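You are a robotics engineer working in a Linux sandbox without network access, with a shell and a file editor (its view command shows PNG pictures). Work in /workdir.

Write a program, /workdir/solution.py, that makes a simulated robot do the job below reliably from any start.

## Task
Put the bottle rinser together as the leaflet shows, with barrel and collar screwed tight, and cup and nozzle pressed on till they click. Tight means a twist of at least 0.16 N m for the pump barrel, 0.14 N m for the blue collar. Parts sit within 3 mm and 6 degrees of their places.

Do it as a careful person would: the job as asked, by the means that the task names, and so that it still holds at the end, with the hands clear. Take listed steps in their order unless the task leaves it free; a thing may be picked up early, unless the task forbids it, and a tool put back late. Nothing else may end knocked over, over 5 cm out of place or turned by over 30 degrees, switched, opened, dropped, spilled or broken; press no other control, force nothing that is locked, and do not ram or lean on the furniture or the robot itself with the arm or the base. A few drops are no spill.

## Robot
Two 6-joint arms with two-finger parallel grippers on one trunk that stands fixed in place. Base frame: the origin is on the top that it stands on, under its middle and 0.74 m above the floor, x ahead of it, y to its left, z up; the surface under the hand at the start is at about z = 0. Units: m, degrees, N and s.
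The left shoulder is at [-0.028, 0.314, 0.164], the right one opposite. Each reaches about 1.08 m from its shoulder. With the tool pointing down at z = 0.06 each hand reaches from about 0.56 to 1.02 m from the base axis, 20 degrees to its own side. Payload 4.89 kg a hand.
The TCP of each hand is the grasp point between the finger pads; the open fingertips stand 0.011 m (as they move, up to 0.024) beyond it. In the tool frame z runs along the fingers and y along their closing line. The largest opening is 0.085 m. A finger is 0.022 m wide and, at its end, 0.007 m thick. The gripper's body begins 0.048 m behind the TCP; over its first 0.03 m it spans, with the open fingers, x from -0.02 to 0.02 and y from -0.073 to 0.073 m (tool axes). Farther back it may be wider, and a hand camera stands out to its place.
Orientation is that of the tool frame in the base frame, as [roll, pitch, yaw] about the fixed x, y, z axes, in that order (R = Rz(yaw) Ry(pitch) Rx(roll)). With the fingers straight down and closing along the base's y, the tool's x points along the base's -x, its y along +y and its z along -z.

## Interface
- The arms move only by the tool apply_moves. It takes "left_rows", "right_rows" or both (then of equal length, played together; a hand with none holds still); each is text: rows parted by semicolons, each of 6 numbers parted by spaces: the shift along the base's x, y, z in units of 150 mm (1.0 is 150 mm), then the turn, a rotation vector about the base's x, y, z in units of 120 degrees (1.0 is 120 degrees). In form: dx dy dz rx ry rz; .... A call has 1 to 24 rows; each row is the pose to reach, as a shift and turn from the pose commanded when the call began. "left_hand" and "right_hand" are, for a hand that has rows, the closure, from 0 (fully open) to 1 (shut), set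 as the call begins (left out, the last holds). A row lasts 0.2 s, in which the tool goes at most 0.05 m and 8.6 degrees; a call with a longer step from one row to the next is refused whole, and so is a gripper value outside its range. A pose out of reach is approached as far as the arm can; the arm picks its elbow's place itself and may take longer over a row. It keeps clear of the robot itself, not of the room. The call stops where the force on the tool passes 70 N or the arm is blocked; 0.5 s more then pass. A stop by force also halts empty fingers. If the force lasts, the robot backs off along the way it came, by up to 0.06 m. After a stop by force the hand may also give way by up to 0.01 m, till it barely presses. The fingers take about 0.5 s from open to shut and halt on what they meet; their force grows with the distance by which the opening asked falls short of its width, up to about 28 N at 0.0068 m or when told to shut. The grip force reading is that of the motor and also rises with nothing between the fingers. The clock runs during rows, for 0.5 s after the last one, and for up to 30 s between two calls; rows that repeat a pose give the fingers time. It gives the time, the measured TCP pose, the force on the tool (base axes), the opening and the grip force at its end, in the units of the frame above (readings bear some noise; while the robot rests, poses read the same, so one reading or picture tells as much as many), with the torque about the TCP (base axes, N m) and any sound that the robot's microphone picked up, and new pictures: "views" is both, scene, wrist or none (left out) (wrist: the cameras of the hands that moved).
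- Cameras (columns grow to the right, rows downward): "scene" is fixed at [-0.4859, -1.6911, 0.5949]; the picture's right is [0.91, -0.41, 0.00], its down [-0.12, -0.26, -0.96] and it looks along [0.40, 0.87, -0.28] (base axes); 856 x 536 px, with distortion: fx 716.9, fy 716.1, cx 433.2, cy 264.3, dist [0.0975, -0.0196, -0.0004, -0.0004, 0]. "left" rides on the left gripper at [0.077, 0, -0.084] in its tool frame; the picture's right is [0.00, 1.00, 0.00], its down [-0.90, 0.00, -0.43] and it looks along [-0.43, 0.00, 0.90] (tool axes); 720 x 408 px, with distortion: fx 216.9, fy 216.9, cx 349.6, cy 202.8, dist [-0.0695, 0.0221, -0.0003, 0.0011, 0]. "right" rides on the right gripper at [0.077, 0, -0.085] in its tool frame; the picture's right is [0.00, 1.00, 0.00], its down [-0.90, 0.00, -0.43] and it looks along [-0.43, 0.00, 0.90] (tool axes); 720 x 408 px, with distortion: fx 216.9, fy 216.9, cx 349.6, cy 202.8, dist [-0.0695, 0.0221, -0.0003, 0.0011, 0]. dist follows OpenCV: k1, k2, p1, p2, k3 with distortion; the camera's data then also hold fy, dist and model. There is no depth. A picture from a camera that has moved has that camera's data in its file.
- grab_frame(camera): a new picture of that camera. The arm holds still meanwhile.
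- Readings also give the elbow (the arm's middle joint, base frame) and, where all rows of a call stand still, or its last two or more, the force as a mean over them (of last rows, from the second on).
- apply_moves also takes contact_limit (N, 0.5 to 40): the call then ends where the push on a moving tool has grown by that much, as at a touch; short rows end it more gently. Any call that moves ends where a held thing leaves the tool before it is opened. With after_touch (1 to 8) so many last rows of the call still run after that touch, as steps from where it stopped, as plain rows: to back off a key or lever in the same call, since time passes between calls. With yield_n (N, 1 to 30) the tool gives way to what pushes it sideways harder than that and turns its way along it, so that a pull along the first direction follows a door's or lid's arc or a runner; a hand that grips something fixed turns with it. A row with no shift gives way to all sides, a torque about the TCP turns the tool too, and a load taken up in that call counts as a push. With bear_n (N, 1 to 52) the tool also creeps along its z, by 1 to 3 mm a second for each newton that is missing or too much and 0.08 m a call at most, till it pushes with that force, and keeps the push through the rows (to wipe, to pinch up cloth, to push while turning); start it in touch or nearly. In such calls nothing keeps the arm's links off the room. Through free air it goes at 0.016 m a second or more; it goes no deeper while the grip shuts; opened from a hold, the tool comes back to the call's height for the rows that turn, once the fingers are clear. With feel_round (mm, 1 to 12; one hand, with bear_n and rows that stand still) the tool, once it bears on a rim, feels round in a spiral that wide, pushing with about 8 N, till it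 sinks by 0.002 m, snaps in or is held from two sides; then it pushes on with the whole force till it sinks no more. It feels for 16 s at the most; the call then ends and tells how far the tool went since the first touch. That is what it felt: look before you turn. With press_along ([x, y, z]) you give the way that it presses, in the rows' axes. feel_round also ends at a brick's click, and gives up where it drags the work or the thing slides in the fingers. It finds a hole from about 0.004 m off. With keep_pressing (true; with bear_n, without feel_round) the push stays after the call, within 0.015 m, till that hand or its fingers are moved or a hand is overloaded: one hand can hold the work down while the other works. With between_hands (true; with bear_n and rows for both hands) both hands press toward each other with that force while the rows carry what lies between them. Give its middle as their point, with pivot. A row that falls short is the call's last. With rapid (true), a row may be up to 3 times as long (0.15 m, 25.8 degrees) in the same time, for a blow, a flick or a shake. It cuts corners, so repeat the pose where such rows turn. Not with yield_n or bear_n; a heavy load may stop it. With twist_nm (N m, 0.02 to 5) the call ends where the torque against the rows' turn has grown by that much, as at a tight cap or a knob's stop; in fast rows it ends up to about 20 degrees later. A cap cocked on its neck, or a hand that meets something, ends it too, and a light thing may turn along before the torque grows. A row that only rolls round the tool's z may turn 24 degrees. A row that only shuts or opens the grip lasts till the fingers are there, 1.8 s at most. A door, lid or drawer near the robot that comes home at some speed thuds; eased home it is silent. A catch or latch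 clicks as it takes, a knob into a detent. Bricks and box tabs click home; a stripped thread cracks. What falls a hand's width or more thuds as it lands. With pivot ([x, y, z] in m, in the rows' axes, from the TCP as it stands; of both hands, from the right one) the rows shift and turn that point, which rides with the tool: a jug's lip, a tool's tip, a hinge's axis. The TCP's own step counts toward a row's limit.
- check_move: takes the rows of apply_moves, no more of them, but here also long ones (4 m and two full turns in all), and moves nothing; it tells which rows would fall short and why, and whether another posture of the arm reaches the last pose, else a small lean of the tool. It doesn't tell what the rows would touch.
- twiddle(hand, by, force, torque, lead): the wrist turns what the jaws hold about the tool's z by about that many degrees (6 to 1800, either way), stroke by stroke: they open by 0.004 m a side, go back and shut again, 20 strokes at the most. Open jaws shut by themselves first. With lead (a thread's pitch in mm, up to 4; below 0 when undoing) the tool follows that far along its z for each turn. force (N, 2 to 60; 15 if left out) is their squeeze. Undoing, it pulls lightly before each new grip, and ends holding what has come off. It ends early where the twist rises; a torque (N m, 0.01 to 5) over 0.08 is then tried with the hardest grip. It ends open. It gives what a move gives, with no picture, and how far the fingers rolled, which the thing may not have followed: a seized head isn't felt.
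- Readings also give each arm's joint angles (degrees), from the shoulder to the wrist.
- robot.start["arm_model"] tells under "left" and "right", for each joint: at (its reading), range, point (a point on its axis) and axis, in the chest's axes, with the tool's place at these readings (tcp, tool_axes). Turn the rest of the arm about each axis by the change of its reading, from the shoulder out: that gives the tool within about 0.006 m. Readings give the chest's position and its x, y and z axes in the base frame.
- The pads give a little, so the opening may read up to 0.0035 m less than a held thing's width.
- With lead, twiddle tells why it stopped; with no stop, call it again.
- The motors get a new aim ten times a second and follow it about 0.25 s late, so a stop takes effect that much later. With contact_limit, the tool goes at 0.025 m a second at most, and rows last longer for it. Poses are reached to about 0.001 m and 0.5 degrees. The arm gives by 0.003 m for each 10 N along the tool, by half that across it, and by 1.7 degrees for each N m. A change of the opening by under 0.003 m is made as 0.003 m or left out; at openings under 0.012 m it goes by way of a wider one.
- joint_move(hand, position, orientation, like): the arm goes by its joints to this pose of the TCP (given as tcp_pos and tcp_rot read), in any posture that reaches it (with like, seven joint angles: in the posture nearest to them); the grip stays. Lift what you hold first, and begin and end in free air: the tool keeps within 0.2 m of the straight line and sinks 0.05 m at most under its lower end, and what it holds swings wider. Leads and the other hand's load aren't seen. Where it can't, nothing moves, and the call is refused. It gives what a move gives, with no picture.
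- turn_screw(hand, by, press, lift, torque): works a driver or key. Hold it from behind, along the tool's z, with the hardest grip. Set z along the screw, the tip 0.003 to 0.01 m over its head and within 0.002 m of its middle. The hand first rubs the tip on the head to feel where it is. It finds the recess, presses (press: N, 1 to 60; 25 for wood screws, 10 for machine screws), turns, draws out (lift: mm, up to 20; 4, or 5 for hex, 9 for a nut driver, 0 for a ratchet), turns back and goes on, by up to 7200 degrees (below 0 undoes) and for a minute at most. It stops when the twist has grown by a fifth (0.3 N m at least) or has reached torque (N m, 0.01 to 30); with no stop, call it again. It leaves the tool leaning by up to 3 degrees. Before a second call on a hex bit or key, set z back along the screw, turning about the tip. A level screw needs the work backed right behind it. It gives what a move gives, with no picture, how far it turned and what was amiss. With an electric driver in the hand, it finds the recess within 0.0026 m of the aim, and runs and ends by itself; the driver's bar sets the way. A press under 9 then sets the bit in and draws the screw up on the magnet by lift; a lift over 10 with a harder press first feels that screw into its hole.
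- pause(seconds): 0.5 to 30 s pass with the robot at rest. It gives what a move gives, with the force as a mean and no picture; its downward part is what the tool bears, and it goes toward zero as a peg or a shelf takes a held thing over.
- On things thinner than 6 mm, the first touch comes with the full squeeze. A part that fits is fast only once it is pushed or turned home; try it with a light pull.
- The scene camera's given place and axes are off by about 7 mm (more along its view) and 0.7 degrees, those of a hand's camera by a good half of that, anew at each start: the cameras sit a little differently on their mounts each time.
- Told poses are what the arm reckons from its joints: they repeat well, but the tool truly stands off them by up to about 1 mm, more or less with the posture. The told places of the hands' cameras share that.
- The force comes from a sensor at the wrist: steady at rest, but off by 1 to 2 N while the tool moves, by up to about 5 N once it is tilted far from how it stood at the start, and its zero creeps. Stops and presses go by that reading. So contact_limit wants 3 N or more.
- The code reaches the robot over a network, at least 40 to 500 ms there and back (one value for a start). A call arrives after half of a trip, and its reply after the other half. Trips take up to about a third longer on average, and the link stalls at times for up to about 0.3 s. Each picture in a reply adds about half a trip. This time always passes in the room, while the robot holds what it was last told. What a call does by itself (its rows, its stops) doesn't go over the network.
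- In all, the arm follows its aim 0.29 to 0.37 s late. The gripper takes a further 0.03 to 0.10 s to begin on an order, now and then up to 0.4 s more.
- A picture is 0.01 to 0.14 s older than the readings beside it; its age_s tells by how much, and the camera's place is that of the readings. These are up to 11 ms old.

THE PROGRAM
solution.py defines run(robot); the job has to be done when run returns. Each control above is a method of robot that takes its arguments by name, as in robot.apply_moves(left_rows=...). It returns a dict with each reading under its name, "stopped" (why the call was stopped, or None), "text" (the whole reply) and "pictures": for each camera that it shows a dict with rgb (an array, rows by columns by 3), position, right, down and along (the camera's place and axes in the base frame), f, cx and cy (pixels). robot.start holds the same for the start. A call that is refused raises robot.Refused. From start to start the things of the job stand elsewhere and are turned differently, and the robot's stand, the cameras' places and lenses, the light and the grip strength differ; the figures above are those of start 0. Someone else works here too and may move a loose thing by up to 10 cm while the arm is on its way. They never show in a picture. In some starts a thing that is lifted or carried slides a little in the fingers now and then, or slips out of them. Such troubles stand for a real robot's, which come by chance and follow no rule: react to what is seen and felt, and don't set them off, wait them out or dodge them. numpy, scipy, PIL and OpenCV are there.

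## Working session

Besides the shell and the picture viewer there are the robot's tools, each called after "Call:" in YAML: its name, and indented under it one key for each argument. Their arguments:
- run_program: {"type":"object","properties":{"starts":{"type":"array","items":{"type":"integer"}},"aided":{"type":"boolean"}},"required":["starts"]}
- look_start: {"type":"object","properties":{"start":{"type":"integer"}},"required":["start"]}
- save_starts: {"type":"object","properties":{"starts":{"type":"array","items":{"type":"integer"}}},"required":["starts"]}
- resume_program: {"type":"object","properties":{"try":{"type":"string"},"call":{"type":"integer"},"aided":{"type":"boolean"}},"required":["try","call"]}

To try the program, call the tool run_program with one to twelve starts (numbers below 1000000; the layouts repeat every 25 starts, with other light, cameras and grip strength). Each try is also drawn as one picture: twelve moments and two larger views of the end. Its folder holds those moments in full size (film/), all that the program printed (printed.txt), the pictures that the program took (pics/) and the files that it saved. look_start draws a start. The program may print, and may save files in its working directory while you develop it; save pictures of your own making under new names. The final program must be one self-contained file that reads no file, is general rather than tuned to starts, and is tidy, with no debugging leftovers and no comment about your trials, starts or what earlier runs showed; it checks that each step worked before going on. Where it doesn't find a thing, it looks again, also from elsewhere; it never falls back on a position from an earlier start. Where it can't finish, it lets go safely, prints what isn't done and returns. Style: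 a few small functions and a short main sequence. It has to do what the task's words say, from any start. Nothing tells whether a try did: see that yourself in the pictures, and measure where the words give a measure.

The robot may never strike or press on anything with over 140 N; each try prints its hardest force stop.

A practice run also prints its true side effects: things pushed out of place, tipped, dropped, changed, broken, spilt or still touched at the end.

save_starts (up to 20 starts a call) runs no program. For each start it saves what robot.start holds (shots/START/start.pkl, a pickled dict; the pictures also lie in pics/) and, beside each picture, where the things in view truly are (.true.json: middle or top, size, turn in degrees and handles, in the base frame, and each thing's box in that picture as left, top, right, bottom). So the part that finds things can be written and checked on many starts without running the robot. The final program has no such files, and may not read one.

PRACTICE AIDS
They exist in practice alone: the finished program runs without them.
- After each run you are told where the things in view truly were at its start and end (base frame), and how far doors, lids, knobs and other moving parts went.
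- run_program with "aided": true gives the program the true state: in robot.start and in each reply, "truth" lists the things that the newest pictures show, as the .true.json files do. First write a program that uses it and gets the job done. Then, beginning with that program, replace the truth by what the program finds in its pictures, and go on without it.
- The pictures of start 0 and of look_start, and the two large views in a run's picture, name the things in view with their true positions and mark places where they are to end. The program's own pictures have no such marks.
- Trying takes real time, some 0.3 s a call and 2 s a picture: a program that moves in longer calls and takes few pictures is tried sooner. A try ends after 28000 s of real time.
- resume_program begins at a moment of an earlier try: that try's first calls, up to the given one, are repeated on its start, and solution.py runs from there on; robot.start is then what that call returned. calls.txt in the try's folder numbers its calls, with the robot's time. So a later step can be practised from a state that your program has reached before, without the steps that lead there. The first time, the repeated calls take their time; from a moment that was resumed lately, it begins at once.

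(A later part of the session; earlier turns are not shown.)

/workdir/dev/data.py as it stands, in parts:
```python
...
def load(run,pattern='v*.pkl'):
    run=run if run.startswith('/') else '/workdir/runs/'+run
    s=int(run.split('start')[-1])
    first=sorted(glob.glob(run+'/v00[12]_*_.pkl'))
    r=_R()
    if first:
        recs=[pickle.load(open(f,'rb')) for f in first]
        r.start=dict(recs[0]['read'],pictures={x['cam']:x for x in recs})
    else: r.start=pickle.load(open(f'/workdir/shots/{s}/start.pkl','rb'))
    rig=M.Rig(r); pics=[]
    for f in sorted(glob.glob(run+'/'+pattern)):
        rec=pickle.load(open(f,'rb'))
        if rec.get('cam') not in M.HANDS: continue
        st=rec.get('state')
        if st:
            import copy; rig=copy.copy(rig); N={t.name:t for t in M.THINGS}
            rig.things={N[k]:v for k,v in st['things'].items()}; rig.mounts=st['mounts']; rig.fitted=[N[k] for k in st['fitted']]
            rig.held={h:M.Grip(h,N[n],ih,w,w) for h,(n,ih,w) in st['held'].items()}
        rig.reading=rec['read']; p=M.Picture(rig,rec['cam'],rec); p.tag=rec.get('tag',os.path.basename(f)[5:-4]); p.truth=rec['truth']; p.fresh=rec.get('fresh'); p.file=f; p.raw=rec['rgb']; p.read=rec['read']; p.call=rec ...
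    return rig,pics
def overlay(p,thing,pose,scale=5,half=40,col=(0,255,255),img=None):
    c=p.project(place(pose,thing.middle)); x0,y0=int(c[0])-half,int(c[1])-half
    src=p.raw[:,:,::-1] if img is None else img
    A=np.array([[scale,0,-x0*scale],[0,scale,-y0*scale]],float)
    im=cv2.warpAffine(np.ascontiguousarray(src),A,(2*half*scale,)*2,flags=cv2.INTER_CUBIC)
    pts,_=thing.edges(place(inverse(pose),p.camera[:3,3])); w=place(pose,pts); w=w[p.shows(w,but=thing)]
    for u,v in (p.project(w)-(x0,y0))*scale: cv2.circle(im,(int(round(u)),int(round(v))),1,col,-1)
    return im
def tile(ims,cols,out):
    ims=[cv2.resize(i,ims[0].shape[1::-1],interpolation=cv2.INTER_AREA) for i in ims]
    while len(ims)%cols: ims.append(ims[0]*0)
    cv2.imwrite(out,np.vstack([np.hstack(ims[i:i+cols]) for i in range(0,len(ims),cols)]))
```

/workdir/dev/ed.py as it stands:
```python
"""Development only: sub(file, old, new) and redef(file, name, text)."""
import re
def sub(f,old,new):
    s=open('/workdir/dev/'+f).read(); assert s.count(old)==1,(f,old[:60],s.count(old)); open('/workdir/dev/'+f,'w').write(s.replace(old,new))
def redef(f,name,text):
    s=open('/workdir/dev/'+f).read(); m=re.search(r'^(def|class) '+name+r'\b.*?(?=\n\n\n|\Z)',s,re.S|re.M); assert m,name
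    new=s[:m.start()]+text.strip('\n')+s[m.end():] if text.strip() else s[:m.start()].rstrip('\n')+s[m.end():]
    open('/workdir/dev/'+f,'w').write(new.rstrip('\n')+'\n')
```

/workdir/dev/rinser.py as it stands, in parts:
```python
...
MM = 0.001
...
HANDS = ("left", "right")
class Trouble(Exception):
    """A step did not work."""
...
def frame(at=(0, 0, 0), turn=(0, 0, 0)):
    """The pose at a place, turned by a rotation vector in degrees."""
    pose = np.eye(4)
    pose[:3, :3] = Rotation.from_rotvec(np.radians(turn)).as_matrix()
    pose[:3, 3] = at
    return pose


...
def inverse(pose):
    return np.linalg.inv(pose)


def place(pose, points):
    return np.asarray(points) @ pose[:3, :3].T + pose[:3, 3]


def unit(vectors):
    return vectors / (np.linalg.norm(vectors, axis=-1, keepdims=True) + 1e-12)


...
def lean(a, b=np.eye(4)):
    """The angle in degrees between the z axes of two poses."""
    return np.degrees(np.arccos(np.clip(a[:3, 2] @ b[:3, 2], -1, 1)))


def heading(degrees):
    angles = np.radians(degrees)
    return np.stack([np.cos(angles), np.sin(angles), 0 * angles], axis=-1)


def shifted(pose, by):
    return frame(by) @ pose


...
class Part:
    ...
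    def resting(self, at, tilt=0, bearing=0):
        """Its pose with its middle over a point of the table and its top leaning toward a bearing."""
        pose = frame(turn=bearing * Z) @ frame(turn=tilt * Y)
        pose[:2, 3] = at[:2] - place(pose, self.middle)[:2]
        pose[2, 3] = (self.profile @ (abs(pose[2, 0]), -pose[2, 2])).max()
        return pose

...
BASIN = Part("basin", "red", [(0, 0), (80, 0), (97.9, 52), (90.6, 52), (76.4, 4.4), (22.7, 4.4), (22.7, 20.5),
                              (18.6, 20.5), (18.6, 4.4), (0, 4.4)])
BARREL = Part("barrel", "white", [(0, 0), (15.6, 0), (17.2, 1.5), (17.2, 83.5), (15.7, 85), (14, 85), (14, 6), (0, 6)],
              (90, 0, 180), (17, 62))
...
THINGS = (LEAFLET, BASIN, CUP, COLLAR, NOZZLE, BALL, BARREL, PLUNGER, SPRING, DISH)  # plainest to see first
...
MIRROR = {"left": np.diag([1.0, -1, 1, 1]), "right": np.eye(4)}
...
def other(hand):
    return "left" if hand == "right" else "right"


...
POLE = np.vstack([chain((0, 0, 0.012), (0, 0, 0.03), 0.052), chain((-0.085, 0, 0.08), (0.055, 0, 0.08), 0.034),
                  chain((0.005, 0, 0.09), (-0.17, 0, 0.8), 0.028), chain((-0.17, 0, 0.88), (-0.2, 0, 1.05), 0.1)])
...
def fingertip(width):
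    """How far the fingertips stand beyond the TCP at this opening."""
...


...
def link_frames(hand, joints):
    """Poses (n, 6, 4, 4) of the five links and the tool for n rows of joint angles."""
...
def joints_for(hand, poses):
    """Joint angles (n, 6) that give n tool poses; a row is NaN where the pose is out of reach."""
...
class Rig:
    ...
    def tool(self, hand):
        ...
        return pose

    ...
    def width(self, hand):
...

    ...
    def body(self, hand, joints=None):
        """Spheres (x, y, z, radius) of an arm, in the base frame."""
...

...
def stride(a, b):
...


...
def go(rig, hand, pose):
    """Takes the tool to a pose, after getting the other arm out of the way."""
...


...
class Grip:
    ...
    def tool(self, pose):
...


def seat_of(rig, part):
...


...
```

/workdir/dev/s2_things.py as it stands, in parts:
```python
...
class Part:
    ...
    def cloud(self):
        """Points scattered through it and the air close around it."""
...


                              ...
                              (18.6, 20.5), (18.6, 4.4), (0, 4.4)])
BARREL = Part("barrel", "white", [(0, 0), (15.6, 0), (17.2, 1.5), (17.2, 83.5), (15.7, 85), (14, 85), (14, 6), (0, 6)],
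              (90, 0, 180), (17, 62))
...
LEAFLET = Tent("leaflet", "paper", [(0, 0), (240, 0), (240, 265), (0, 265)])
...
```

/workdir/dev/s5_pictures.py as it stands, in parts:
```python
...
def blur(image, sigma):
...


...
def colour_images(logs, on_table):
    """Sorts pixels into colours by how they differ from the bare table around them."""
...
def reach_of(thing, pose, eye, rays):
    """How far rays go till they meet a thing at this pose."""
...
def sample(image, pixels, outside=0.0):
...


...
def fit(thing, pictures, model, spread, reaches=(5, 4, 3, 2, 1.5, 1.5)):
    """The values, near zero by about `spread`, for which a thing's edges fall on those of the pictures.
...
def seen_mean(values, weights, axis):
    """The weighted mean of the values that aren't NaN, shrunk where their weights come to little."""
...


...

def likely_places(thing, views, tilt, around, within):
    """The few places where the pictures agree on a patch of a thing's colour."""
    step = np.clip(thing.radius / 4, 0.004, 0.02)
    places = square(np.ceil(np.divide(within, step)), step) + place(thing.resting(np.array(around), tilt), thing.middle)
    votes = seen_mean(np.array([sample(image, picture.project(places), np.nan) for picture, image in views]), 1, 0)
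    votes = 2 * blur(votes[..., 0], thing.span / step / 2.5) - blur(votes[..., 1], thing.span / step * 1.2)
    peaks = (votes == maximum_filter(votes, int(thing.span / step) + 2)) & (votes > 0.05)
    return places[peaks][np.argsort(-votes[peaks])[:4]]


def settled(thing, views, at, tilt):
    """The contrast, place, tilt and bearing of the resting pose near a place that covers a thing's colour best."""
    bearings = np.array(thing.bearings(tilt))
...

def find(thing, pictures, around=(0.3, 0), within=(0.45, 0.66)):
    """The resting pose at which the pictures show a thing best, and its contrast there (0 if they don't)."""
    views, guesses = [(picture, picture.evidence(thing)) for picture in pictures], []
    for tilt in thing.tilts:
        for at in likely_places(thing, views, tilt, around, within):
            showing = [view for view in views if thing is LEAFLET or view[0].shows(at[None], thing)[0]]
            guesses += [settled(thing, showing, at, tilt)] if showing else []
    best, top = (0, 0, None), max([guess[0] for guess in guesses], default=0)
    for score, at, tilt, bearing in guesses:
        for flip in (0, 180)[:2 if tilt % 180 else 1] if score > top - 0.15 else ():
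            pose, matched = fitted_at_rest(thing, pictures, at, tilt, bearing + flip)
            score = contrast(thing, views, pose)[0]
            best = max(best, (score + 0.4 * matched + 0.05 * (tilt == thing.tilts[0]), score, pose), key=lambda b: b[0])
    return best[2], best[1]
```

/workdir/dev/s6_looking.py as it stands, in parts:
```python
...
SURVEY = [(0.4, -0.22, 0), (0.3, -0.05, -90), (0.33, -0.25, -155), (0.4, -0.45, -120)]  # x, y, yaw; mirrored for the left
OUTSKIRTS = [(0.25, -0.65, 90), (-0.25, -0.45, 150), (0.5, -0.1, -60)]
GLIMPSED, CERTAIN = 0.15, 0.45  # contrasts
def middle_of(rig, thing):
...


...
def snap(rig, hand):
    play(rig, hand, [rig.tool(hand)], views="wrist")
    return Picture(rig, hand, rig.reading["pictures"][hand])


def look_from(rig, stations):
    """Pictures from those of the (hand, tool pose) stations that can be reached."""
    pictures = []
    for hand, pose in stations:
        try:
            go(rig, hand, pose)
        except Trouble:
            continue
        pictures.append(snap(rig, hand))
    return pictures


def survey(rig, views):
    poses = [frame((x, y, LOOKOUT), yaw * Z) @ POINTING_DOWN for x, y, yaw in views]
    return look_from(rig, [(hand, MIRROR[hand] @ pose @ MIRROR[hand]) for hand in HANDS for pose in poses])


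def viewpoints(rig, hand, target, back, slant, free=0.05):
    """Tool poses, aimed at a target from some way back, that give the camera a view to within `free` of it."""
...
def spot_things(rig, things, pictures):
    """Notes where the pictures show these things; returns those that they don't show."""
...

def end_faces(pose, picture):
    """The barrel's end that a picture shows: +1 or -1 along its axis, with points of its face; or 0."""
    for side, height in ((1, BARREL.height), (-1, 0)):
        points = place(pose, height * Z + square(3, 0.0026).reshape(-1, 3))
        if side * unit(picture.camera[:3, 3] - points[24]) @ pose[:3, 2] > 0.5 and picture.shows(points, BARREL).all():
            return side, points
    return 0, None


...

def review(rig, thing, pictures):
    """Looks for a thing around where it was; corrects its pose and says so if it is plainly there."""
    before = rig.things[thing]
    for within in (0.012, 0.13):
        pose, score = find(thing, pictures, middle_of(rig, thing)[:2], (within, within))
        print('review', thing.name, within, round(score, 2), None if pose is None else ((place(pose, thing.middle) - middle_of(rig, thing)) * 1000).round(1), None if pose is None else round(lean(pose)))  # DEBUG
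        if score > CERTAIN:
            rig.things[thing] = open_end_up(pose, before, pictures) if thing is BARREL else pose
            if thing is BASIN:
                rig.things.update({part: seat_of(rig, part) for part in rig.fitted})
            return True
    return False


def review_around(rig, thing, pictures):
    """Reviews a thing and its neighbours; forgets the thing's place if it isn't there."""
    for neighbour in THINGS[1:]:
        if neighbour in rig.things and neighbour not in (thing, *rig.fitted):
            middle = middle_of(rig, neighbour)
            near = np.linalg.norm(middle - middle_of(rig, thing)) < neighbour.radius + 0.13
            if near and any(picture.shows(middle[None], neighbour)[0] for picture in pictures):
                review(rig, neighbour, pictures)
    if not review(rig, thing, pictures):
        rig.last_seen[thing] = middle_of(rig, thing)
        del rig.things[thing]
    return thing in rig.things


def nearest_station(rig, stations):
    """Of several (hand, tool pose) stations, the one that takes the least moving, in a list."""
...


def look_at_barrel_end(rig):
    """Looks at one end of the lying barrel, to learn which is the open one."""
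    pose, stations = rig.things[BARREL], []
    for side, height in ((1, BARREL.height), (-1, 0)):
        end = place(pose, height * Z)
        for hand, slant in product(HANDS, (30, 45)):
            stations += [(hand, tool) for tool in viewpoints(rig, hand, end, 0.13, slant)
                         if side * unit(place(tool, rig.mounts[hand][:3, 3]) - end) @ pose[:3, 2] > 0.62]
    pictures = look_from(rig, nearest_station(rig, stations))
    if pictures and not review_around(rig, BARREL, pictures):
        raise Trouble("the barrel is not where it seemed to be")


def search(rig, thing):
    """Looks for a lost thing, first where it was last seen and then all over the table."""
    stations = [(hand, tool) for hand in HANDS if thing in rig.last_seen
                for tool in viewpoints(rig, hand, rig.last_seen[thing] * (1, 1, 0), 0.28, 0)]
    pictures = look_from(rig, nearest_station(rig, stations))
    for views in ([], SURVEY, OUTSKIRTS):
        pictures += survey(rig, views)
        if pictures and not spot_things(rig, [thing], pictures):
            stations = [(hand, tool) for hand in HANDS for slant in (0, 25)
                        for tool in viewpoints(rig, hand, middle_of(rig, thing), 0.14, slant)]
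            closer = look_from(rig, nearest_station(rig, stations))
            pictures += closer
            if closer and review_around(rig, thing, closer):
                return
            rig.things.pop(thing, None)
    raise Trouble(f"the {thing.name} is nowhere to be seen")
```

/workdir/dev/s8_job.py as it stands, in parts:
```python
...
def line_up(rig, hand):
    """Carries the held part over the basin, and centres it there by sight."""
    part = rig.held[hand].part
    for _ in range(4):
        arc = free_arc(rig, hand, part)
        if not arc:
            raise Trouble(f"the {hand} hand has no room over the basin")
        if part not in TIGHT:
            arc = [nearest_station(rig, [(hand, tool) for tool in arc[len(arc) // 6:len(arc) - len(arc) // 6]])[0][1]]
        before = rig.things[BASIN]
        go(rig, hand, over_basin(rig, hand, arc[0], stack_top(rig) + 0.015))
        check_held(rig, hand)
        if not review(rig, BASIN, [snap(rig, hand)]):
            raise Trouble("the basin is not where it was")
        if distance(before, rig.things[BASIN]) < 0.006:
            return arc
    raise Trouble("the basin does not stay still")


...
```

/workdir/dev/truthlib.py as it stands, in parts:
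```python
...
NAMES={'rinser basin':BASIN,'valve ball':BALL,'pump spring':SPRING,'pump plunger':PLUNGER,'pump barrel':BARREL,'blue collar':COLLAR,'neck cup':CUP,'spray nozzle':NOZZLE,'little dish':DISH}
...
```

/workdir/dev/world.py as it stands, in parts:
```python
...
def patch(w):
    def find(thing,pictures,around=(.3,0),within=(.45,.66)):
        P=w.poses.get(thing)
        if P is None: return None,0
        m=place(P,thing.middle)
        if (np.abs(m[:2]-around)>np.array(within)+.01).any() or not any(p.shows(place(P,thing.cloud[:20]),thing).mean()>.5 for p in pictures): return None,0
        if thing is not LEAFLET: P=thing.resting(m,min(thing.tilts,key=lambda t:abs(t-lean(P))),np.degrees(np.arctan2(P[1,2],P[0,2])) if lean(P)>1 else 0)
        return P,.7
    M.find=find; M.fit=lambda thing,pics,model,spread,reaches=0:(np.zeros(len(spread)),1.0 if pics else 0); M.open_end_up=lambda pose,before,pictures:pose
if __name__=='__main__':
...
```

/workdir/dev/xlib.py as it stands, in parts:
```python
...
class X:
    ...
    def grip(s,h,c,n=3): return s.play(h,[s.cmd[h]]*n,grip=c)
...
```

```bash
cd /workdir/dev; export OMP_NUM_THREADS=1; cat > inhand.py <<'EOF'
"""Development only: true vs believed pose of held parts."""
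import sys
from data import *
INV={v:k for k,v in NAMES.items()}
for run in sys.argv[1:]:
    rig,pics=load(run); out=[]
    for p in pics:
        for h,g in p.rig.held.items():
            t=p.fresh.get(INV[g.part])
            if not t or h!=p.hand: out.append(f"{os.path.basename(p.file)[1:4]} {g.part.name} ?"); continue
            P=p.tool@g.in_hand; d=p.tool[:3,:3].T@(np.array(t['centre'])-place(P,g.part.middle))*1000
            out.append(f"{os.path.basename(p.file)[1:4]} {g.part.name} {d.round(0).astype(int).tolist()} t{(t['tilt']-lean(P)) if g.part is not BALL else 0:.0f}")
    print(run[-2:],' | '.join(out).replace(', ',','))
EOF
python inhand.py 014_start54 014_start55 014_start64 014_start51 014_start60; grep -B8 -A12 "left the tool" ../runs/014_start64/log.txt | cut -c1-220 | grep -v "^review" | head -60
```

```text
54 025 nozzle [0,1,-1] t1 | 026 nozzle [0,0,-1] t-0 | 029 collar [0,0,0] t0 | 030 collar [0,0,0] t0 | 037 barrel [-1,0,1] t-0 | 038 barrel [-1,0,2] t-0 | 041 barrel [0,0,0] t-0 | 042 barrel [0,-1,0] t-0 | 046 ball [-1,0,0] t0 | 047 ball [-1,-1,-1] t0 | 051 spring [0,0,-1] t-0 | 052 spring [-1,0,-1] t-0 | 056 plunger [0,0,0] t0 | 057 plunger [0,0,0] t-0 | 061 collar [0,0,0] t0 | 062 collar [1,-1,0] t-0 | 066 cup [0,0,0] t0 | 067 cup [0,0,-1] t-0 | 071 nozzle [0,0,0] t0 | 072 nozzle [-1,-1,0] t-0
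55 025 nozzle [0,-1,0] t-0 | 026 nozzle [-1,0,0] t-0 | 030 barrel [0,-1,0] t-0 | 031 barrel [0,1,0] t-0 | 035 barrel [1,0,1] t0 | 036 barrel [0,0,1] t-0 | 039 barrel [0,0,0] t0 | 040 barrel [0,0,0] t-0 | 044 ball [0,-1,0] t0 | 045 ball [-1,0,-1] t0 | 049 spring [0,0,-1] t-0 | 050 spring [0,0,0] t-0 | 054 plunger [0,0,0] t0 | 055 plunger [0,-1,0] t-0 | 059 collar [-1,0,0] t-0 | 060 collar [0,0,-1] t-0 | 064 cup [0,-1,0] t-0 | 065 cup [0,-1,0] t0 | 069 nozzle [0,0,0] t0 | 070 nozzle [-1,0,0] t-0
64 025 nozzle [-1,0,0] t-0 | 026 nozzle [0,-14,164] t39 | 031 nozzle [-2,0,-1] t-0 | 032 nozzle [-144,54,95] t83 | 037 nozzle [0,1,0] t-0 | 038 nozzle [1,1,-1] t1 | 042 barrel [-1,1,1] t-0 | 043 barrel [-2,0,0] t-0 | 046 barrel [1,-1,-1] t-0 | 047 barrel [0,0,1] t-0 | 055 ball [-1,0,0] t0 | 056 ball [-1,0,-3] t0 | 060 spring [0,1,0] t0 | 061 spring [-1,0,0] t-0 | 065 plunger [-1,1,0] t1 | 066 plunger [-1,0,0] t-0 | 070 collar [0,0,0] t0 | 071 collar [0,0,0] t-0 | 075 cup [0,1,0] t-0 | 076 cup [0,0,0] t-0 | 080 nozzle [0,0,0] t-0 | 081 nozzle [-1,0,1] t-0
51 025 nozzle [0,-1,-1] t-0 | 026 nozzle [1,0,5] t17 | 033 barrel [0,0,0] t0 | 034 barrel [0,0,0] t-0 | 092 barrel [1,0,1] t-0 | 093 barrel [0,0,1] t-0 | 096 barrel [-1,-1,-1] t0 | 097 barrel [-1,0,0] t-0 | 101 ball [0,0,0] t0 | 102 ball [1,0,0] t0 | 106 spring [0,0,0] t0 | 107 spring [0,0,0] t1 | 111 plunger [0,0,0] t0 | 112 plunger [1,0,0] t-0 | 116 collar [-1,0,0] t-0 | 117 collar [0,0,0] t-0 | 121 cup [1,0,0] t-0 | 122 cup [0,0,-2] t-0 | 126 nozzle [0,0,0] t1 | 127 nozzle [0,0,0] t-0
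60 025 nozzle [-1,0,0] t1 | 026 nozzle [-1,0,0] t1 | 030 barrel [-10,0,-9] t-0 | 031 barrel [-10,0,-10] t180
      #62 t=151.6 r {'right_hand': 0.553} pos=[0.4361, -0.2124, 0.0961] rot=[-179.6, 33.0, -70.3] F=[-0.3, 0.4, 0.3] T=[-0.03, -0.05, 0.0] w=0.0384  
      [v023 #64]
      [v024 #66]
      #68 t=165.9 r {'contact_limit': 5} pos=[0.4224, -0.1718, 0.0284] rot=[179.7, 33.3, -70.6] F=[0.4, -0.2, 0.3] T=[0.06, 0.04, 0.02] w=0.0384  
      #70 t=168.3 r {'right_hand': 1.0} pos=[0.4217, -0.1717, 0.0299] rot=[-179.8, 33.0, -70.8] F=[0.2, -0.1, 0.3] T=[0.07, 0.03, 0.02] w=0.014  
      [v025 #71]
      #73 t=175.1 r {} pos=[0.4313, 0.0467, 0.1424] rot=[132.2, -17.1, -172.2] F=[-0.2, -0.3, -0.3] T=[0.16, 0.0, -0.04] w=0.0 ['heard: thud'] stopped in row 19 (right hand): the held thing left the tool; the commanded p
Trying again: the right arm did not arrive: stopped in row 19 (right hand): the held thing left the tool; the commanded pose is now the measured one.
      [v026 #74]
      #75 t=177.1 r {'right_hand': 0.694} pos=[0.4312, 0.0465, 0.1423] rot=[132.0, -17.0, -172.1] F=[0.0, -0.5, -0.3] T=[0.16, 0.01, -0.03] w=0.026  
      [v027 #78]
spot nozzle 0.57 [0.457 0.182 0.008]
      [v028 #80]
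move nozzle right ['left', 'right'] slant 33 0.038 (array([0.365, 0.19 , 0.   ]), 0)
      #82 t=191.4 r {'right_hand': 0.553} pos=[0.4404, 0.1235, 0.0959] rot=[180.0, 32.9, -107.0] F=[0.5, -1.0, 0.4] T=[0.11, 0.06, 0.09] w=0.038  
      [v029 #84]
      [v030 #86]
face 1 0.25
face 1 0.29
      #88 t=205.7 r {'contact_limit': 5} pos=[0.4531, 0.1646, 0.0287] rot=[-179.6, 33.0, -106.8] F=[0.7, -1.0, 0.2] T=[0.16, 0.05, 0.09] w=0.038  
      #90 t=207.8 r {'right_hand': 1.0} pos=[0.452, 0.165, 0.0287] rot=[179.8, 33.0, -107.1] F=[0.7, -1.3, 0.1] T=[0.17, 0.09, 0.1] w=0.014  
      [v031 #91]
      #93 t=215.5 r {} pos=[0.3779, 0.1713, 0.1857] rot=[160.7, -55.4, 142.0] F=[-0.7, 0.1, -0.3] T=[0.17, -0.02, -0.1] w=0.0 ['heard: thud'] stopped in row 24 (right hand): the held thing left the tool; the commanded po
Trying again: the right arm did not arrive: stopped in row 24 (right hand): the held thing left the tool; the commanded pose is now the measured one.
      [v032 #94]
      #95 t=217.8 r {'right_hand': 0.694} pos=[0.3779, 0.1716, 0.1861] rot=[160.6, -55.4, 142.2] F=[-0.6, -0.3, -0.4] T=[0.18, -0.03, -0.1] w=0.026  
      [v033 #98]
spot nozzle 0.56 [0.437 0.241 0.008]
      [v034 #100]
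move nozzle left ['left', 'right'] slant 45 0.038 (array([0.365, 0.19 , 0.   ]), 0)
      #104 t=240.7 l {'left_hand': 0.553} pos=[0.4986, 0.2858, 0.0836] rot=[179.9, -44.9, -143.2] F=[0.4, -1.4, -0.3] T=[0.05, 0.08, -0.1] w=0.038  
      [v035 #106]
```

```bash
cd /workdir/dev; export OMP_NUM_THREADS=1; cat > /tmp/t8.py <<'EOF'
import sys; sys.path.insert(0,'/workdir/dev')
from data import *
rig,pics=load('014_start51'); ims=[]
for p in pics:
    if os.path.basename(p.file)[1:4] in '026 093 097 102 107 112 117 122 127'.split():
        g=p.rig.held[p.hand]; P=p.tool@g.in_hand; im=overlay(p,g.part,P,2,100); ims.append(im)
ims.append(pics[-1].raw[:,150:558,::-1])
tile(ims,5,'/tmp/o.png')
EOF
python /tmp/t8.py
```

```text
(no output)
```

View /tmp/o.png

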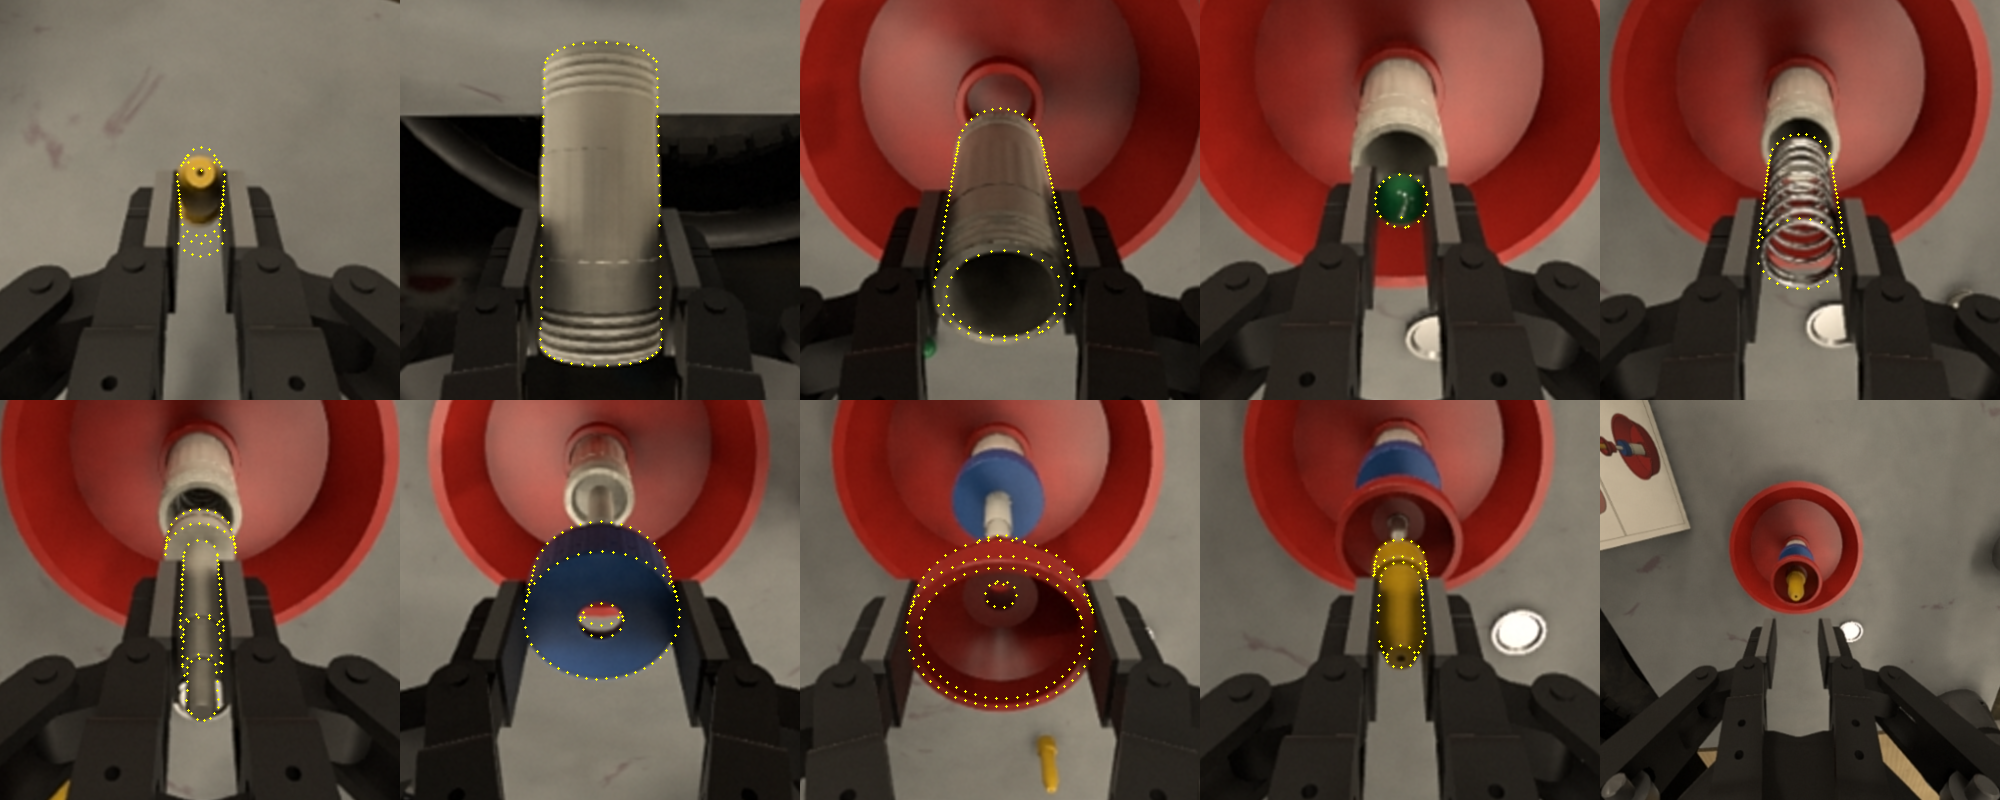

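```bash
cd /workdir/dev; export OMP_NUM_THREADS=1; python - <<'EOF'
from ed import *
sub('s2_things.py','[(0, 0), (15.6, 0), (17.2, 1.5), (17.2, 83.5)','[(0, 0.3), (16.7, 0.3), (17.2, 3), (17.2, 83.5)')
redef('s5_pictures.py','Picture','''
class View:
    """What a hand camera sees with its tool at a pose."""

    def __init__(self, rig, hand, tool):
        shot = rig.robot.start["pictures"][hand]
        self.rig, self.hand, self.tool = rig, hand, tool
        self.lens = np.array([[shot["f"], 0, shot["cx"]], [0, shot["fy"], shot["cy"]], [0, 0, 1]])
        self.warp, self.size = np.array(shot["dist"], float), np.array(shot["rgb"].shape[1::-1])
        self.robot = np.vstack([POLE, rig.body(other(hand)), rig.body(hand, joints_for(hand, tool))])
        self.held = [(grip.part, rig.tool(grip.hand) @ grip.in_hand) for grip in rig.held.values()]

    @property
    def camera(self):
        return self.tool @ self.rig.mounts[self.hand]

    def pixels(self, points):
        """Where points, given in the camera's frame, appear."""
        flat = np.clip(points[..., :2] / np.maximum(points[..., 2:], 1e-3), -3, 3)
        k1, k2, p1, p2, k3 = self.warp
        square = (flat ** 2).sum(-1, keepdims=True)
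        flat = flat * (1 + square * (k1 + square * (k2 + square * k3)) + 2 * (flat @ (p2, p1))[..., None]) + square * (p2, p1)
        return flat * np.diag(self.lens)[:2] + self.lens[:2, 2]

    def project(self, points):
        return self.pixels(place(inverse(self.camera), points))

    def on_level(self, pixels, z):
        """Where the rays through these pixels reach the height z."""
        flat = cv2.undistortPoints(np.array(pixels, float).reshape(-1, 1, 2), self.lens, self.warp)[:, 0]
        eye, rays = self.camera[:3, 3], unit(np.column_stack([flat, np.ones(len(flat))])) @ self.camera[:3, :3].T
        return eye + rays * (z - eye[2]) / np.minimum(rays[:, 2:], -1e-3)

    def behind_robot(self, points):
        eye, radii = self.camera[:3, 3], self.robot[:, 3]
        off = self.robot[:, :3] - eye
        along = unit(points - eye) @ off.T
        crossed = (along ** 2 > (off ** 2).sum(axis=1) - radii ** 2) & (along > radii)
        return (crossed & (along < np.linalg.norm(points - eye, axis=1)[:, None])).any(axis=1)

    def behind_things(self, points, but):
        eye = self.camera[:3, 3]
        rays, nearest = unit(points - eye), np.full(len(points), np.inf)
        for thing, pose in [*self.rig.things.items(), *self.held]:
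            if thing is not but:
                nearest = np.minimum(nearest, reach_of(thing, pose, eye, rays))
        return nearest < np.linalg.norm(points - eye, axis=1) - MM

    def shows(self, points, but=None):
        """Which points lie within the picture, and not behind the robot or a thing."""
        pixels = self.project(points)
        within = ((pixels > 2) & (pixels < self.size - 3)).all(axis=1)
        return within & ~self.behind_robot(points) & ~self.behind_things(points, but)

    def share_of(self, thing, pose):
        """How much of a thing at this pose is in view."""
        return self.shows(place(pose, thing.cloud[:60]), but=thing).mean()


class Picture(View):
    """The picture that a hand camera has just taken."""

    def __init__(self, rig, hand, rgb):
        super().__init__(rig, hand, rig.tool(hand))
        self.robot = np.vstack([POLE, *map(rig.body, HANDS)])
        self.rgb = cv2.GaussianBlur(rgb.astype(np.float32), (0, 0), 0.6)

    @cached_property
    def ground(self):
        """For every fourth pixel, the point of the table's plane there, and whether the robot leaves it in view."""
        points = self.on_level(np.stack(np.meshgrid(*[np.arange(1.5, size, 4) for size in self.size]), axis=-1), 0)
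        return points, ~self.behind_robot(points)

    def evidence(self, thing):
        """How much (0 to 1) each pixel has a thing's colour, and is unlike the table; NaN where something is in the way."""
        points, clear = self.ground
        clear = (clear & ~self.behind_things(points, but=thing)).reshape(-1, self.size[0] // 4)
        on_table = clear & (np.abs(points - (0.25, 0, 0)) < (0.37, 0.5, 0.01)).all(axis=1).reshape(clear.shape)
        colours = colour_images(np.log(self.rgb + 8), on_table)
        own = colours[thing.colour]
        image = np.dstack([own, own if thing is LEAFLET else np.maximum(own, colours["odd"])])
        clear = cv2.resize(cv2.erode(clear.astype(np.uint8), np.ones((3, 3))), tuple(self.size))
        return np.where(clear[..., None], image, np.nan).astype(np.float32)

    @cached_property
    def coils(self):
        """An image in which the spring's wire melts into one bright patch."""
        grain = cv2.morphologyEx(np.log(self.rgb.mean(axis=2) + 8), cv2.MORPH_GRADIENT, np.ones((3, 3)))
        return 200 * np.sqrt(cv2.morphologyEx(grain, cv2.MORPH_CLOSE, cv2.getStructuringElement(cv2.MORPH_ELLIPSE, (7, 7))))
''')
EOF
grep -n "^class\|^def" s5_pictures.py | head -8; sed -n 75,100p s5_pictures.py | head -5; grep -c "def evidence" s5_pictures.py
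```

```text
5:class View:
63:class Picture(View):
95:def blur(image, sigma):
99:def ramp(values, low, high):
103:def colour_images(logs, on_table):
129:def reach_of(thing, pose, eye, rays):
138:def sample(image, pixels, outside=0.0):
144:def nearest_edges(image, pixels, normals, reach):
        return points, ~self.behind_robot(points)

    def evidence(self, thing):
        """How much (0 to 1) each pixel has a thing's colour, and is unlike the table; NaN where something is in the way."""
        points, clear = self.ground
1
```

```bash
cd /workdir/dev; export OMP_NUM_THREADS=1; python - <<'EOF'
from ed import *
sub('s5_pictures.py','''    """What a hand camera sees with its tool at a pose."""

    def __init__(self, rig, hand, tool):
        shot = rig.robot.start["pictures"][hand]
        self.rig, self.hand, self.tool = rig, hand, tool
''','''    """What a hand camera sees, with its arm as it stands or at other joint angles."""

    def __init__(self, rig, hand, joints=None):
        shot = rig.robot.start["pictures"][hand]
        self.rig, self.hand = rig, hand
        self.tool = rig.tool(hand) if joints is None else link_frames(hand, joints)[0, -1]
''')
sub('s5_pictures.py','rig.body(hand, joints_for(hand, tool))])','rig.body(hand, joints)])')
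sub('s5_pictures.py','''        super().__init__(rig, hand, rig.tool(hand))
        self.robot = np.vstack([POLE, *map(rig.body, HANDS)])
''','''        super().__init__(rig, hand)
''')
sub('data.py',"M.Picture(rig,rec['cam'],rec)","M.Picture(rig,rec['cam'],rec['rgb'])")
sub('s6_looking.py','rig.reading["pictures"][hand])','rig.reading["pictures"][hand]["rgb"])')
redef('s5_pictures.py','likely_places','''
def likely_places(thing, views, tilt, around, within):
    """The few places, within some way of a point, where the pictures agree on a patch of a thing's colour."""
    step, middle = np.clip(thing.radius / 4, 0.004, 0.02), place(thing.resting(around, tilt), thing.middle)
    if not np.any(within):
        return [middle]
    places = middle + square(np.ceil(np.divide(within, step)), step)
    votes = seen_mean(np.array([sample(image, picture.project(places), np.nan) for picture, image in views]), 1, 0)
    votes = 2 * blur(votes[..., 0], thing.span / step / 2.5) - blur(votes[..., 1], thing.span / step * 1.2)
    peaks = (votes == maximum_filter(votes, int(thing.span / step) + 2)) & (votes > 0.05)
    return places[peaks][np.argsort(-votes[peaks])[:4]]
''')
sub('s5_pictures.py','showing = [view for view in views if thing is LEAFLET or view[0].shows(at[None], thing)[0]]','showing = [view for view in views if view[0].share_of(thing, thing.resting(at, tilt)) > 0.15]')
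sub('s5_pictures.py','around=(0.3, 0), within','around=0.3 * X, within')
redef('s6_looking.py','end_faces','')
redef('s6_looking.py','open_end_up','''
def facing(view, pose):
    """How squarely (0 to 1) a view shows the open end of the barrel at this pose."""
    rim = place(pose, BARREL.height * Z + BARREL.radius * heading(np.arange(0, 360, 60)))
    return view.shows(rim, BARREL).all() * unit(view.camera[:3, 3] - rim.mean(axis=0)) @ pose[:3, 2]


def flipped(pose):
    return pose @ frame(BARREL.height * Z, 180 * Y)


def right_way_round(pose, before, pictures):
    """The barrel's pose with its axis toward the open end, which shows a bright rim around a shaded inside."""
    picture, shown = max(product(pictures, (pose, flipped(pose))), key=lambda pair: facing(*pair))
    if facing(picture, shown) < 0.55:
        return pose if lean(pose, before) < 90 else flipped(pose)
    rings = np.multiply.outer([3, 6, 9, 11, 15], MM * heading(np.arange(0, 360, 10))) + BARREL.height * Z
    *inside, rim = sample(blur(np.log(picture.rgb.mean(axis=2) + 8), 0.7), picture.project(place(shown, rings)))
    hollow = np.median(rim) - np.percentile(inside, 10) + 4 * np.std(inside)
    print('face', round(facing(picture, shown), 2), round(hollow, 2))  # DEBUG
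    return shown if hollow > 0.7 else flipped(shown)
''')
redef('s6_looking.py','review','''
def review(rig, thing, pictures):
    """Looks for a thing around where it was; corrects its pose and says so if it is plainly there."""
    before = rig.things[thing]
    for within in (0, 0.13):
        pose, score = find(thing, pictures, middle_of(rig, thing), within)
        print('review', thing.name, within, round(score, 2), None if pose is None else ((place(pose, thing.middle) - middle_of(rig, thing)) * 1000).round(1), None if pose is None else round(lean(pose)))  # DEBUG
        if score > CERTAIN:
            rig.things[thing] = right_way_round(pose, before, pictures) if thing is BARREL else pose
            if thing is BASIN:
                rig.things.update({part: seat_of(rig, part) for part in rig.fitted})
            return True
    return False
''')
redef('s6_looking.py','review_around','''
def review_around(rig, thing, pictures):
    """Reviews a thing and those neighbours that are well in view; forgets the thing's place if it isn't there."""
    for neighbour in THINGS[1:]:
        if neighbour in rig.things and neighbour not in (thing, *rig.fitted):
            near = np.linalg.norm(middle_of(rig, neighbour) - middle_of(rig, thing)) < neighbour.radius + 0.13
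            if near and max(picture.share_of(neighbour, rig.things[neighbour]) for picture in pictures) > 0.7:
                review(rig, neighbour, pictures)
    if not review(rig, thing, pictures):
        rig.last_seen[thing] = middle_of(rig, thing)
        del rig.things[thing]
    return thing in rig.things
''')
redef('s6_looking.py','nearest_station','''
def look_closely(rig, thing, target, back, slants, worth):
    """A picture, in a list, from the viewpoint on a target whose view is worth most for the least moving."""
    def merit(station):
        hand, joints = station[0], joints_for(*station)[0]
        return worth(View(rig, hand, joints)) - 0.1 * stride(joints, rig.joints(hand))

    stations = [(hand, tool) for hand, slant in product(HANDS, slants) for tool in viewpoints(rig, hand, target, back, slant)]
    return list(islice(look_from(rig, sorted(stations, key=merit, reverse=True)[:4]), 1))
''')
redef('s6_looking.py','look_from','''
def look_from(rig, stations):
    """Yields pictures from those of the (hand, tool pose) stations that can be reached."""
    for hand, pose in stations:
        try:
            go(rig, hand, pose)
        except NoWay:
            continue
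        yield snap(rig, hand)
''')
sub('s6_looking.py','return look_from(rig, [(hand, MIRROR[hand] @ pose @ MIRROR[hand]) for hand in HANDS for pose in poses])','return list(look_from(rig, [(hand, MIRROR[hand] @ pose @ MIRROR[hand]) for hand in HANDS for pose in poses]))')
sub('s6_looking.py','def look_closely(rig, thing, target,','def look_closely(rig, target,')
redef('s6_looking.py','look_at_barrel_end','''
def look_at_barrel_end(rig):
    """Looks at one end of the lying barrel, to learn which is the open one."""
    def worth(view):
        return view.share_of(BARREL, pose) + 4 * min(max(facing(view, pose), facing(view, flipped(pose))), 0.72)

    pose = rig.things[BARREL]
    pictures = look_closely(rig, middle_of(rig, BARREL), 0.15, (35, 50), worth)
    if pictures and not review_around(rig, BARREL, pictures):
        raise Trouble("the barrel is not where it seemed to be")
''')
redef('s6_looking.py','search','''
def search(rig, thing):
    """Looks for a lost thing, first where it was last seen and then all over the table."""
    pictures = []
    if thing in rig.last_seen:
        pose = thing.resting(rig.last_seen[thing])
        pictures += look_closely(rig, pose[:3, 3], 0.28, [0], lambda view: view.share_of(thing, pose))
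    for views in ([], SURVEY, OUTSKIRTS):
        pictures += survey(rig, views)
        if pictures and not spot_things(rig, [thing], pictures):
            pose = rig.things[thing]
            closer = look_closely(rig, middle_of(rig, thing), 0.14, (0, 25), lambda view: view.share_of(thing, pose))
            pictures += closer
            if closer and review_around(rig, thing, closer):
                return
            rig.things.pop(thing, None)
    raise Trouble(f"the {thing.name} is nowhere to be seen")
''')
sub('s8_job.py','''            arc = [nearest_station(rig, [(hand, tool) for tool in arc[len(arc) // 6:len(arc) - len(arc) // 6]])[0][1]]''',
'''            arc = arc[len(arc) // 6:len(arc) - len(arc) // 6]
            arc = [arc[np.argmin(stride(joints_for(hand, arc), rig.joints(hand)))]]''')
sub('world.py','def find(thing,pictures,around=(.3,0),within=(.45,.66)):','def find(thing,pictures,around=.3*X,within=(.45,.66)):')
sub('world.py','np.abs(m[:2]-around)','np.abs(m[:2]-around[:2])')
sub('world.py','M.open_end_up=','M.right_way_round=')
EOF
./build.sh; cat > /tmp/t9.py <<'EOF'
import sys; sys.path.insert(0,'/workdir/dev')
from data import *
INV={v:k for k,v in NAMES.items()}
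def slide_of(p,g,starts):
    tips=fingertip(g.width)-.012
    res=[]
    for turn,drop in starts:
        down=-p.tool[2,:3]*(1,0,1)
        def pose(v): return frame((v[0],0,v[1])+drop*down+tips*Z,(turn+v[2])*Y)@shifted(g.in_hand,-tips*Z)
        v,m=fit(g.part,[p],lambda v,pic:inverse(pic.rig.mounts[pic.hand])@pose(v),(.002,.002,4),(5,4,3,2,1.5))
        res.append((m,turn+v[2],pose(v)))
    return res
for run in sys.argv[1:]:
    rig,pics=load(run)
    for p in pics:
        g=p.rig.held.get(p.hand)
        if not g or p.rig.width(p.hand)<.005 or p.read[p.hand+'_width']<.005: continue
        res=slide_of(p,g,[(0,0)]+[(t,d) for t in(-24,-12,0,12,24) for d in(.002,.007)])
        b=max(res,key=lambda r:r[0])
        f=lambda r:f"m={r[0]:.2f} rot={r[1]:5.1f} d={((place(r[2],g.part.middle)-place(g.in_hand,g.part.middle))*1000)[[0,2]].round(1)}"
        print(run[-2:],os.path.basename(p.file)[1:4],g.part.name.ljust(7),f(res[0]),'  best:',f(b) if b[0]>res[0][0]+.03 else '')
EOF
python /tmp/t9.py 014_start51 014_start55 014_start64
```

```text
51 025 nozzle  m=0.48 rot=  0.0 d=[-0.6 -0.6]   best: 
51 026 nozzle  m=0.43 rot= -1.9 d=[-1.8 -1.2]   best: m=0.70 rot= 23.8 d=[-0.4  4. ]
51 033 barrel  m=0.36 rot=  0.1 d=[-0.8  0.4]   best: m=0.44 rot= -1.4 d=[-1.5  2.2]
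51 034 barrel  m=0.54 rot= -0.5 d=[-1.2  1.7]   best: 
51 092 barrel  m=0.62 rot= -1.8 d=[0.2 0.3]   best: 
51 093 barrel  m=0.65 rot= -0.8 d=[ 0.3 -0.3]   best: 
51 096 barrel  m=0.48 rot= -0.3 d=[-0.5 -0.7]   best: 
51 097 barrel  m=0.53 rot=  0.6 d=[-1.8  2.5]   best: 
51 101 ball    m=0.58 rot= -3.2 d=[0.2 0.9]   best: m=0.70 rot=-16.2 d=[-2.9  5.3]
51 102 ball    m=0.78 rot=  3.4 d=[-0.1  0.4]   best: m=0.88 rot=-21.4 d=[-1.3  2.2]
51 106 spring  m=0.41 rot=  1.4 d=[-1.5  1.1]   best: m=0.46 rot= -6.3 d=[-1.6  6.7]
51 107 spring  m=0.39 rot=  0.8 d=[-1.1  0.8]   best: m=0.55 rot=  8.8 d=[1.8 6.8]
51 111 plunger m=0.61 rot=  0.6 d=[-0.3  0.2]   best: 
51 112 plunger m=0.65 rot=  1.3 d=[-1.   1.1]   best: m=0.69 rot= 12.3 d=[-1.1  6.7]
51 116 collar  m=0.64 rot=  1.2 d=[-0.3  0. ]   best: 
51 117 collar  m=0.62 rot=  0.5 d=[-0.3  0.1]   best: 
51 121 cup     m=0.71 rot=  0.8 d=[ 0.8 -0.2]   best: m=0.75 rot=  0.9 d=[ 0.8 -0.1]
51 122 cup     m=0.71 rot=  0.7 d=[ 0.6 -2.6]   best: 
51 126 nozzle  m=0.68 rot= -0.2 d=[-0.5 -0.2]   best: 
51 127 nozzle  m=0.72 rot=  0.0 d=[-0.5 -0.1]   best: 
55 025 nozzle  m=0.64 rot= -0.1 d=[-0.3 -0.1]   best: 
55 026 nozzle  m=0.76 rot=  0.2 d=[-0.6  0.3]   best: 
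55 030 barrel  m=0.65 rot=  0.6 d=[-1.2  2.4]   best: 
55 031 barrel  m=0.67 rot=  0.2 d=[-0.8  1.2]   best: 
55 035 barrel  m=0.68 rot= -0.4 d=[-0.4  1.6]   best: m=0.72 rot=  1.5 d=[-0.9  2.2]
55 036 barrel  m=0.61 rot=  0.2 d=[-0.5  1.5]   best: 
55 039 barrel  m=0.58 rot= -0.5 d=[-0.  -0.8]   best: 
55 040 barrel  m=0.65 rot= -0.3 d=[-0.2 -0.7]   best: 
55 044 ball    m=0.39 rot= -0.3 d=[-0.7  0.9]   best: m=0.73 rot=-23.3 d=[-2.3  2.5]
55 045 ball    m=0.53 rot= -1.8 d=[-1.1  1.3]   best: m=0.93 rot=-26.7 d=[-4.1  5.1]
55 049 spring  m=0.54 rot=  0.9 d=[-1.8  1.6]   best: m=0.58 rot= -3.0 d=[-2.   6.5]
55 050 spring  m=0.53 rot=  0.7 d=[-0.7  0.6]   best: 
55 054 plunger m=0.59 rot= -0.5 d=[-0.2 -0.3]   best: 
55 055 plunger m=0.65 rot= -0.2 d=[-0.2 -0.3]   best: 
55 059 collar  m=0.70 rot= -0.8 d=[-0.6  0.5]   best: 
55 060 collar  m=0.74 rot=  1.3 d=[-0.2 -0.1]   best: 
55 064 cup     m=0.67 rot=  0.2 d=[ 0.5 -0.3]   best: 
55 065 cup     m=0.66 rot=  0.3 d=[ 0.6 -0.3]   best: 
55 069 nozzle  m=0.66 rot=  0.2 d=[ 0.1 -0.2]   best: 
55 070 nozzle  m=0.67 rot=  0.2 d=[-0.2 -0.1]   best: m=0.72 rot=  0.6 d=[-0.3  0.3]
64 025 nozzle  m=0.53 rot= -0.2 d=[-0.7 -1.4]   best: m=0.59 rot=  5.5 d=[0.7 0.5]
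64 031 nozzle  m=0.57 rot= -0.1 d=[-0.7 -1.5]   best: 
64 037 nozzle  m=0.69 rot= -0.5 d=[ 0.7 -0.3]   best: 
64 038 nozzle  m=0.71 rot= -0.2 d=[0.5 0.3]   best: m=0.80 rot= -6.0 d=[ 0.8 -0.2]
64 042 barrel  m=0.79 rot= -0.1 d=[-0.4  0.2]   best: 
64 043 barrel  m=0.77 rot= -0.5 d=[-1.4 -0.7]   best: 
64 046 barrel  m=0.63 rot= -0.3 d=[ 0.3 -0.4]   best: 
64 047 barrel  m=0.67 rot= -0.2 d=[0.7 1.1]   best: 
64 055 ball    m=0.46 rot=  0.8 d=[-0.6  0.6]   best: m=0.75 rot=-27.9 d=[-3.9  5. ]
64 056 ball    m=0.48 rot= -0.9 d=[-2.2 -0.7]   best: m=0.79 rot=-16.1 d=[-3.3  0.9]
64 060 spring  m=0.46 rot=  0.3 d=[-0.  -0.9]   best: 
64 061 spring  m=0.46 rot= -0.5 d=[-2.1  1.1]   best: m=0.53 rot=  9.2 d=[2.9 0.8]
64 065 plunger m=0.51 rot= -0.4 d=[-0.1 -0.3]   best: 
64 066 plunger m=0.51 rot=  0.0 d=[ 0.1 -0.8]   best: m=0.55 rot= 11.1 d=[-1.3  5.4]
64 070 collar  m=0.66 rot= -0.3 d=[0.  0.6]   best: 
64 071 collar  m=0.67 rot=  1.6 d=[0.2 0. ]   best: 
64 075 cup     m=0.73 rot=  0.3 d=[ 0.6 -0. ]   best: 
64 076 cup     m=0.65 rot=  0.3 d=[0.5 0.2]   best: 
64 080 nozzle  m=0.58 rot= -0.3 d=[ 0.2 -0.8]   best: 
64 081 nozzle  m=0.58 rot=  0.3 d=[ 0.3 -0.6]   best: 
```

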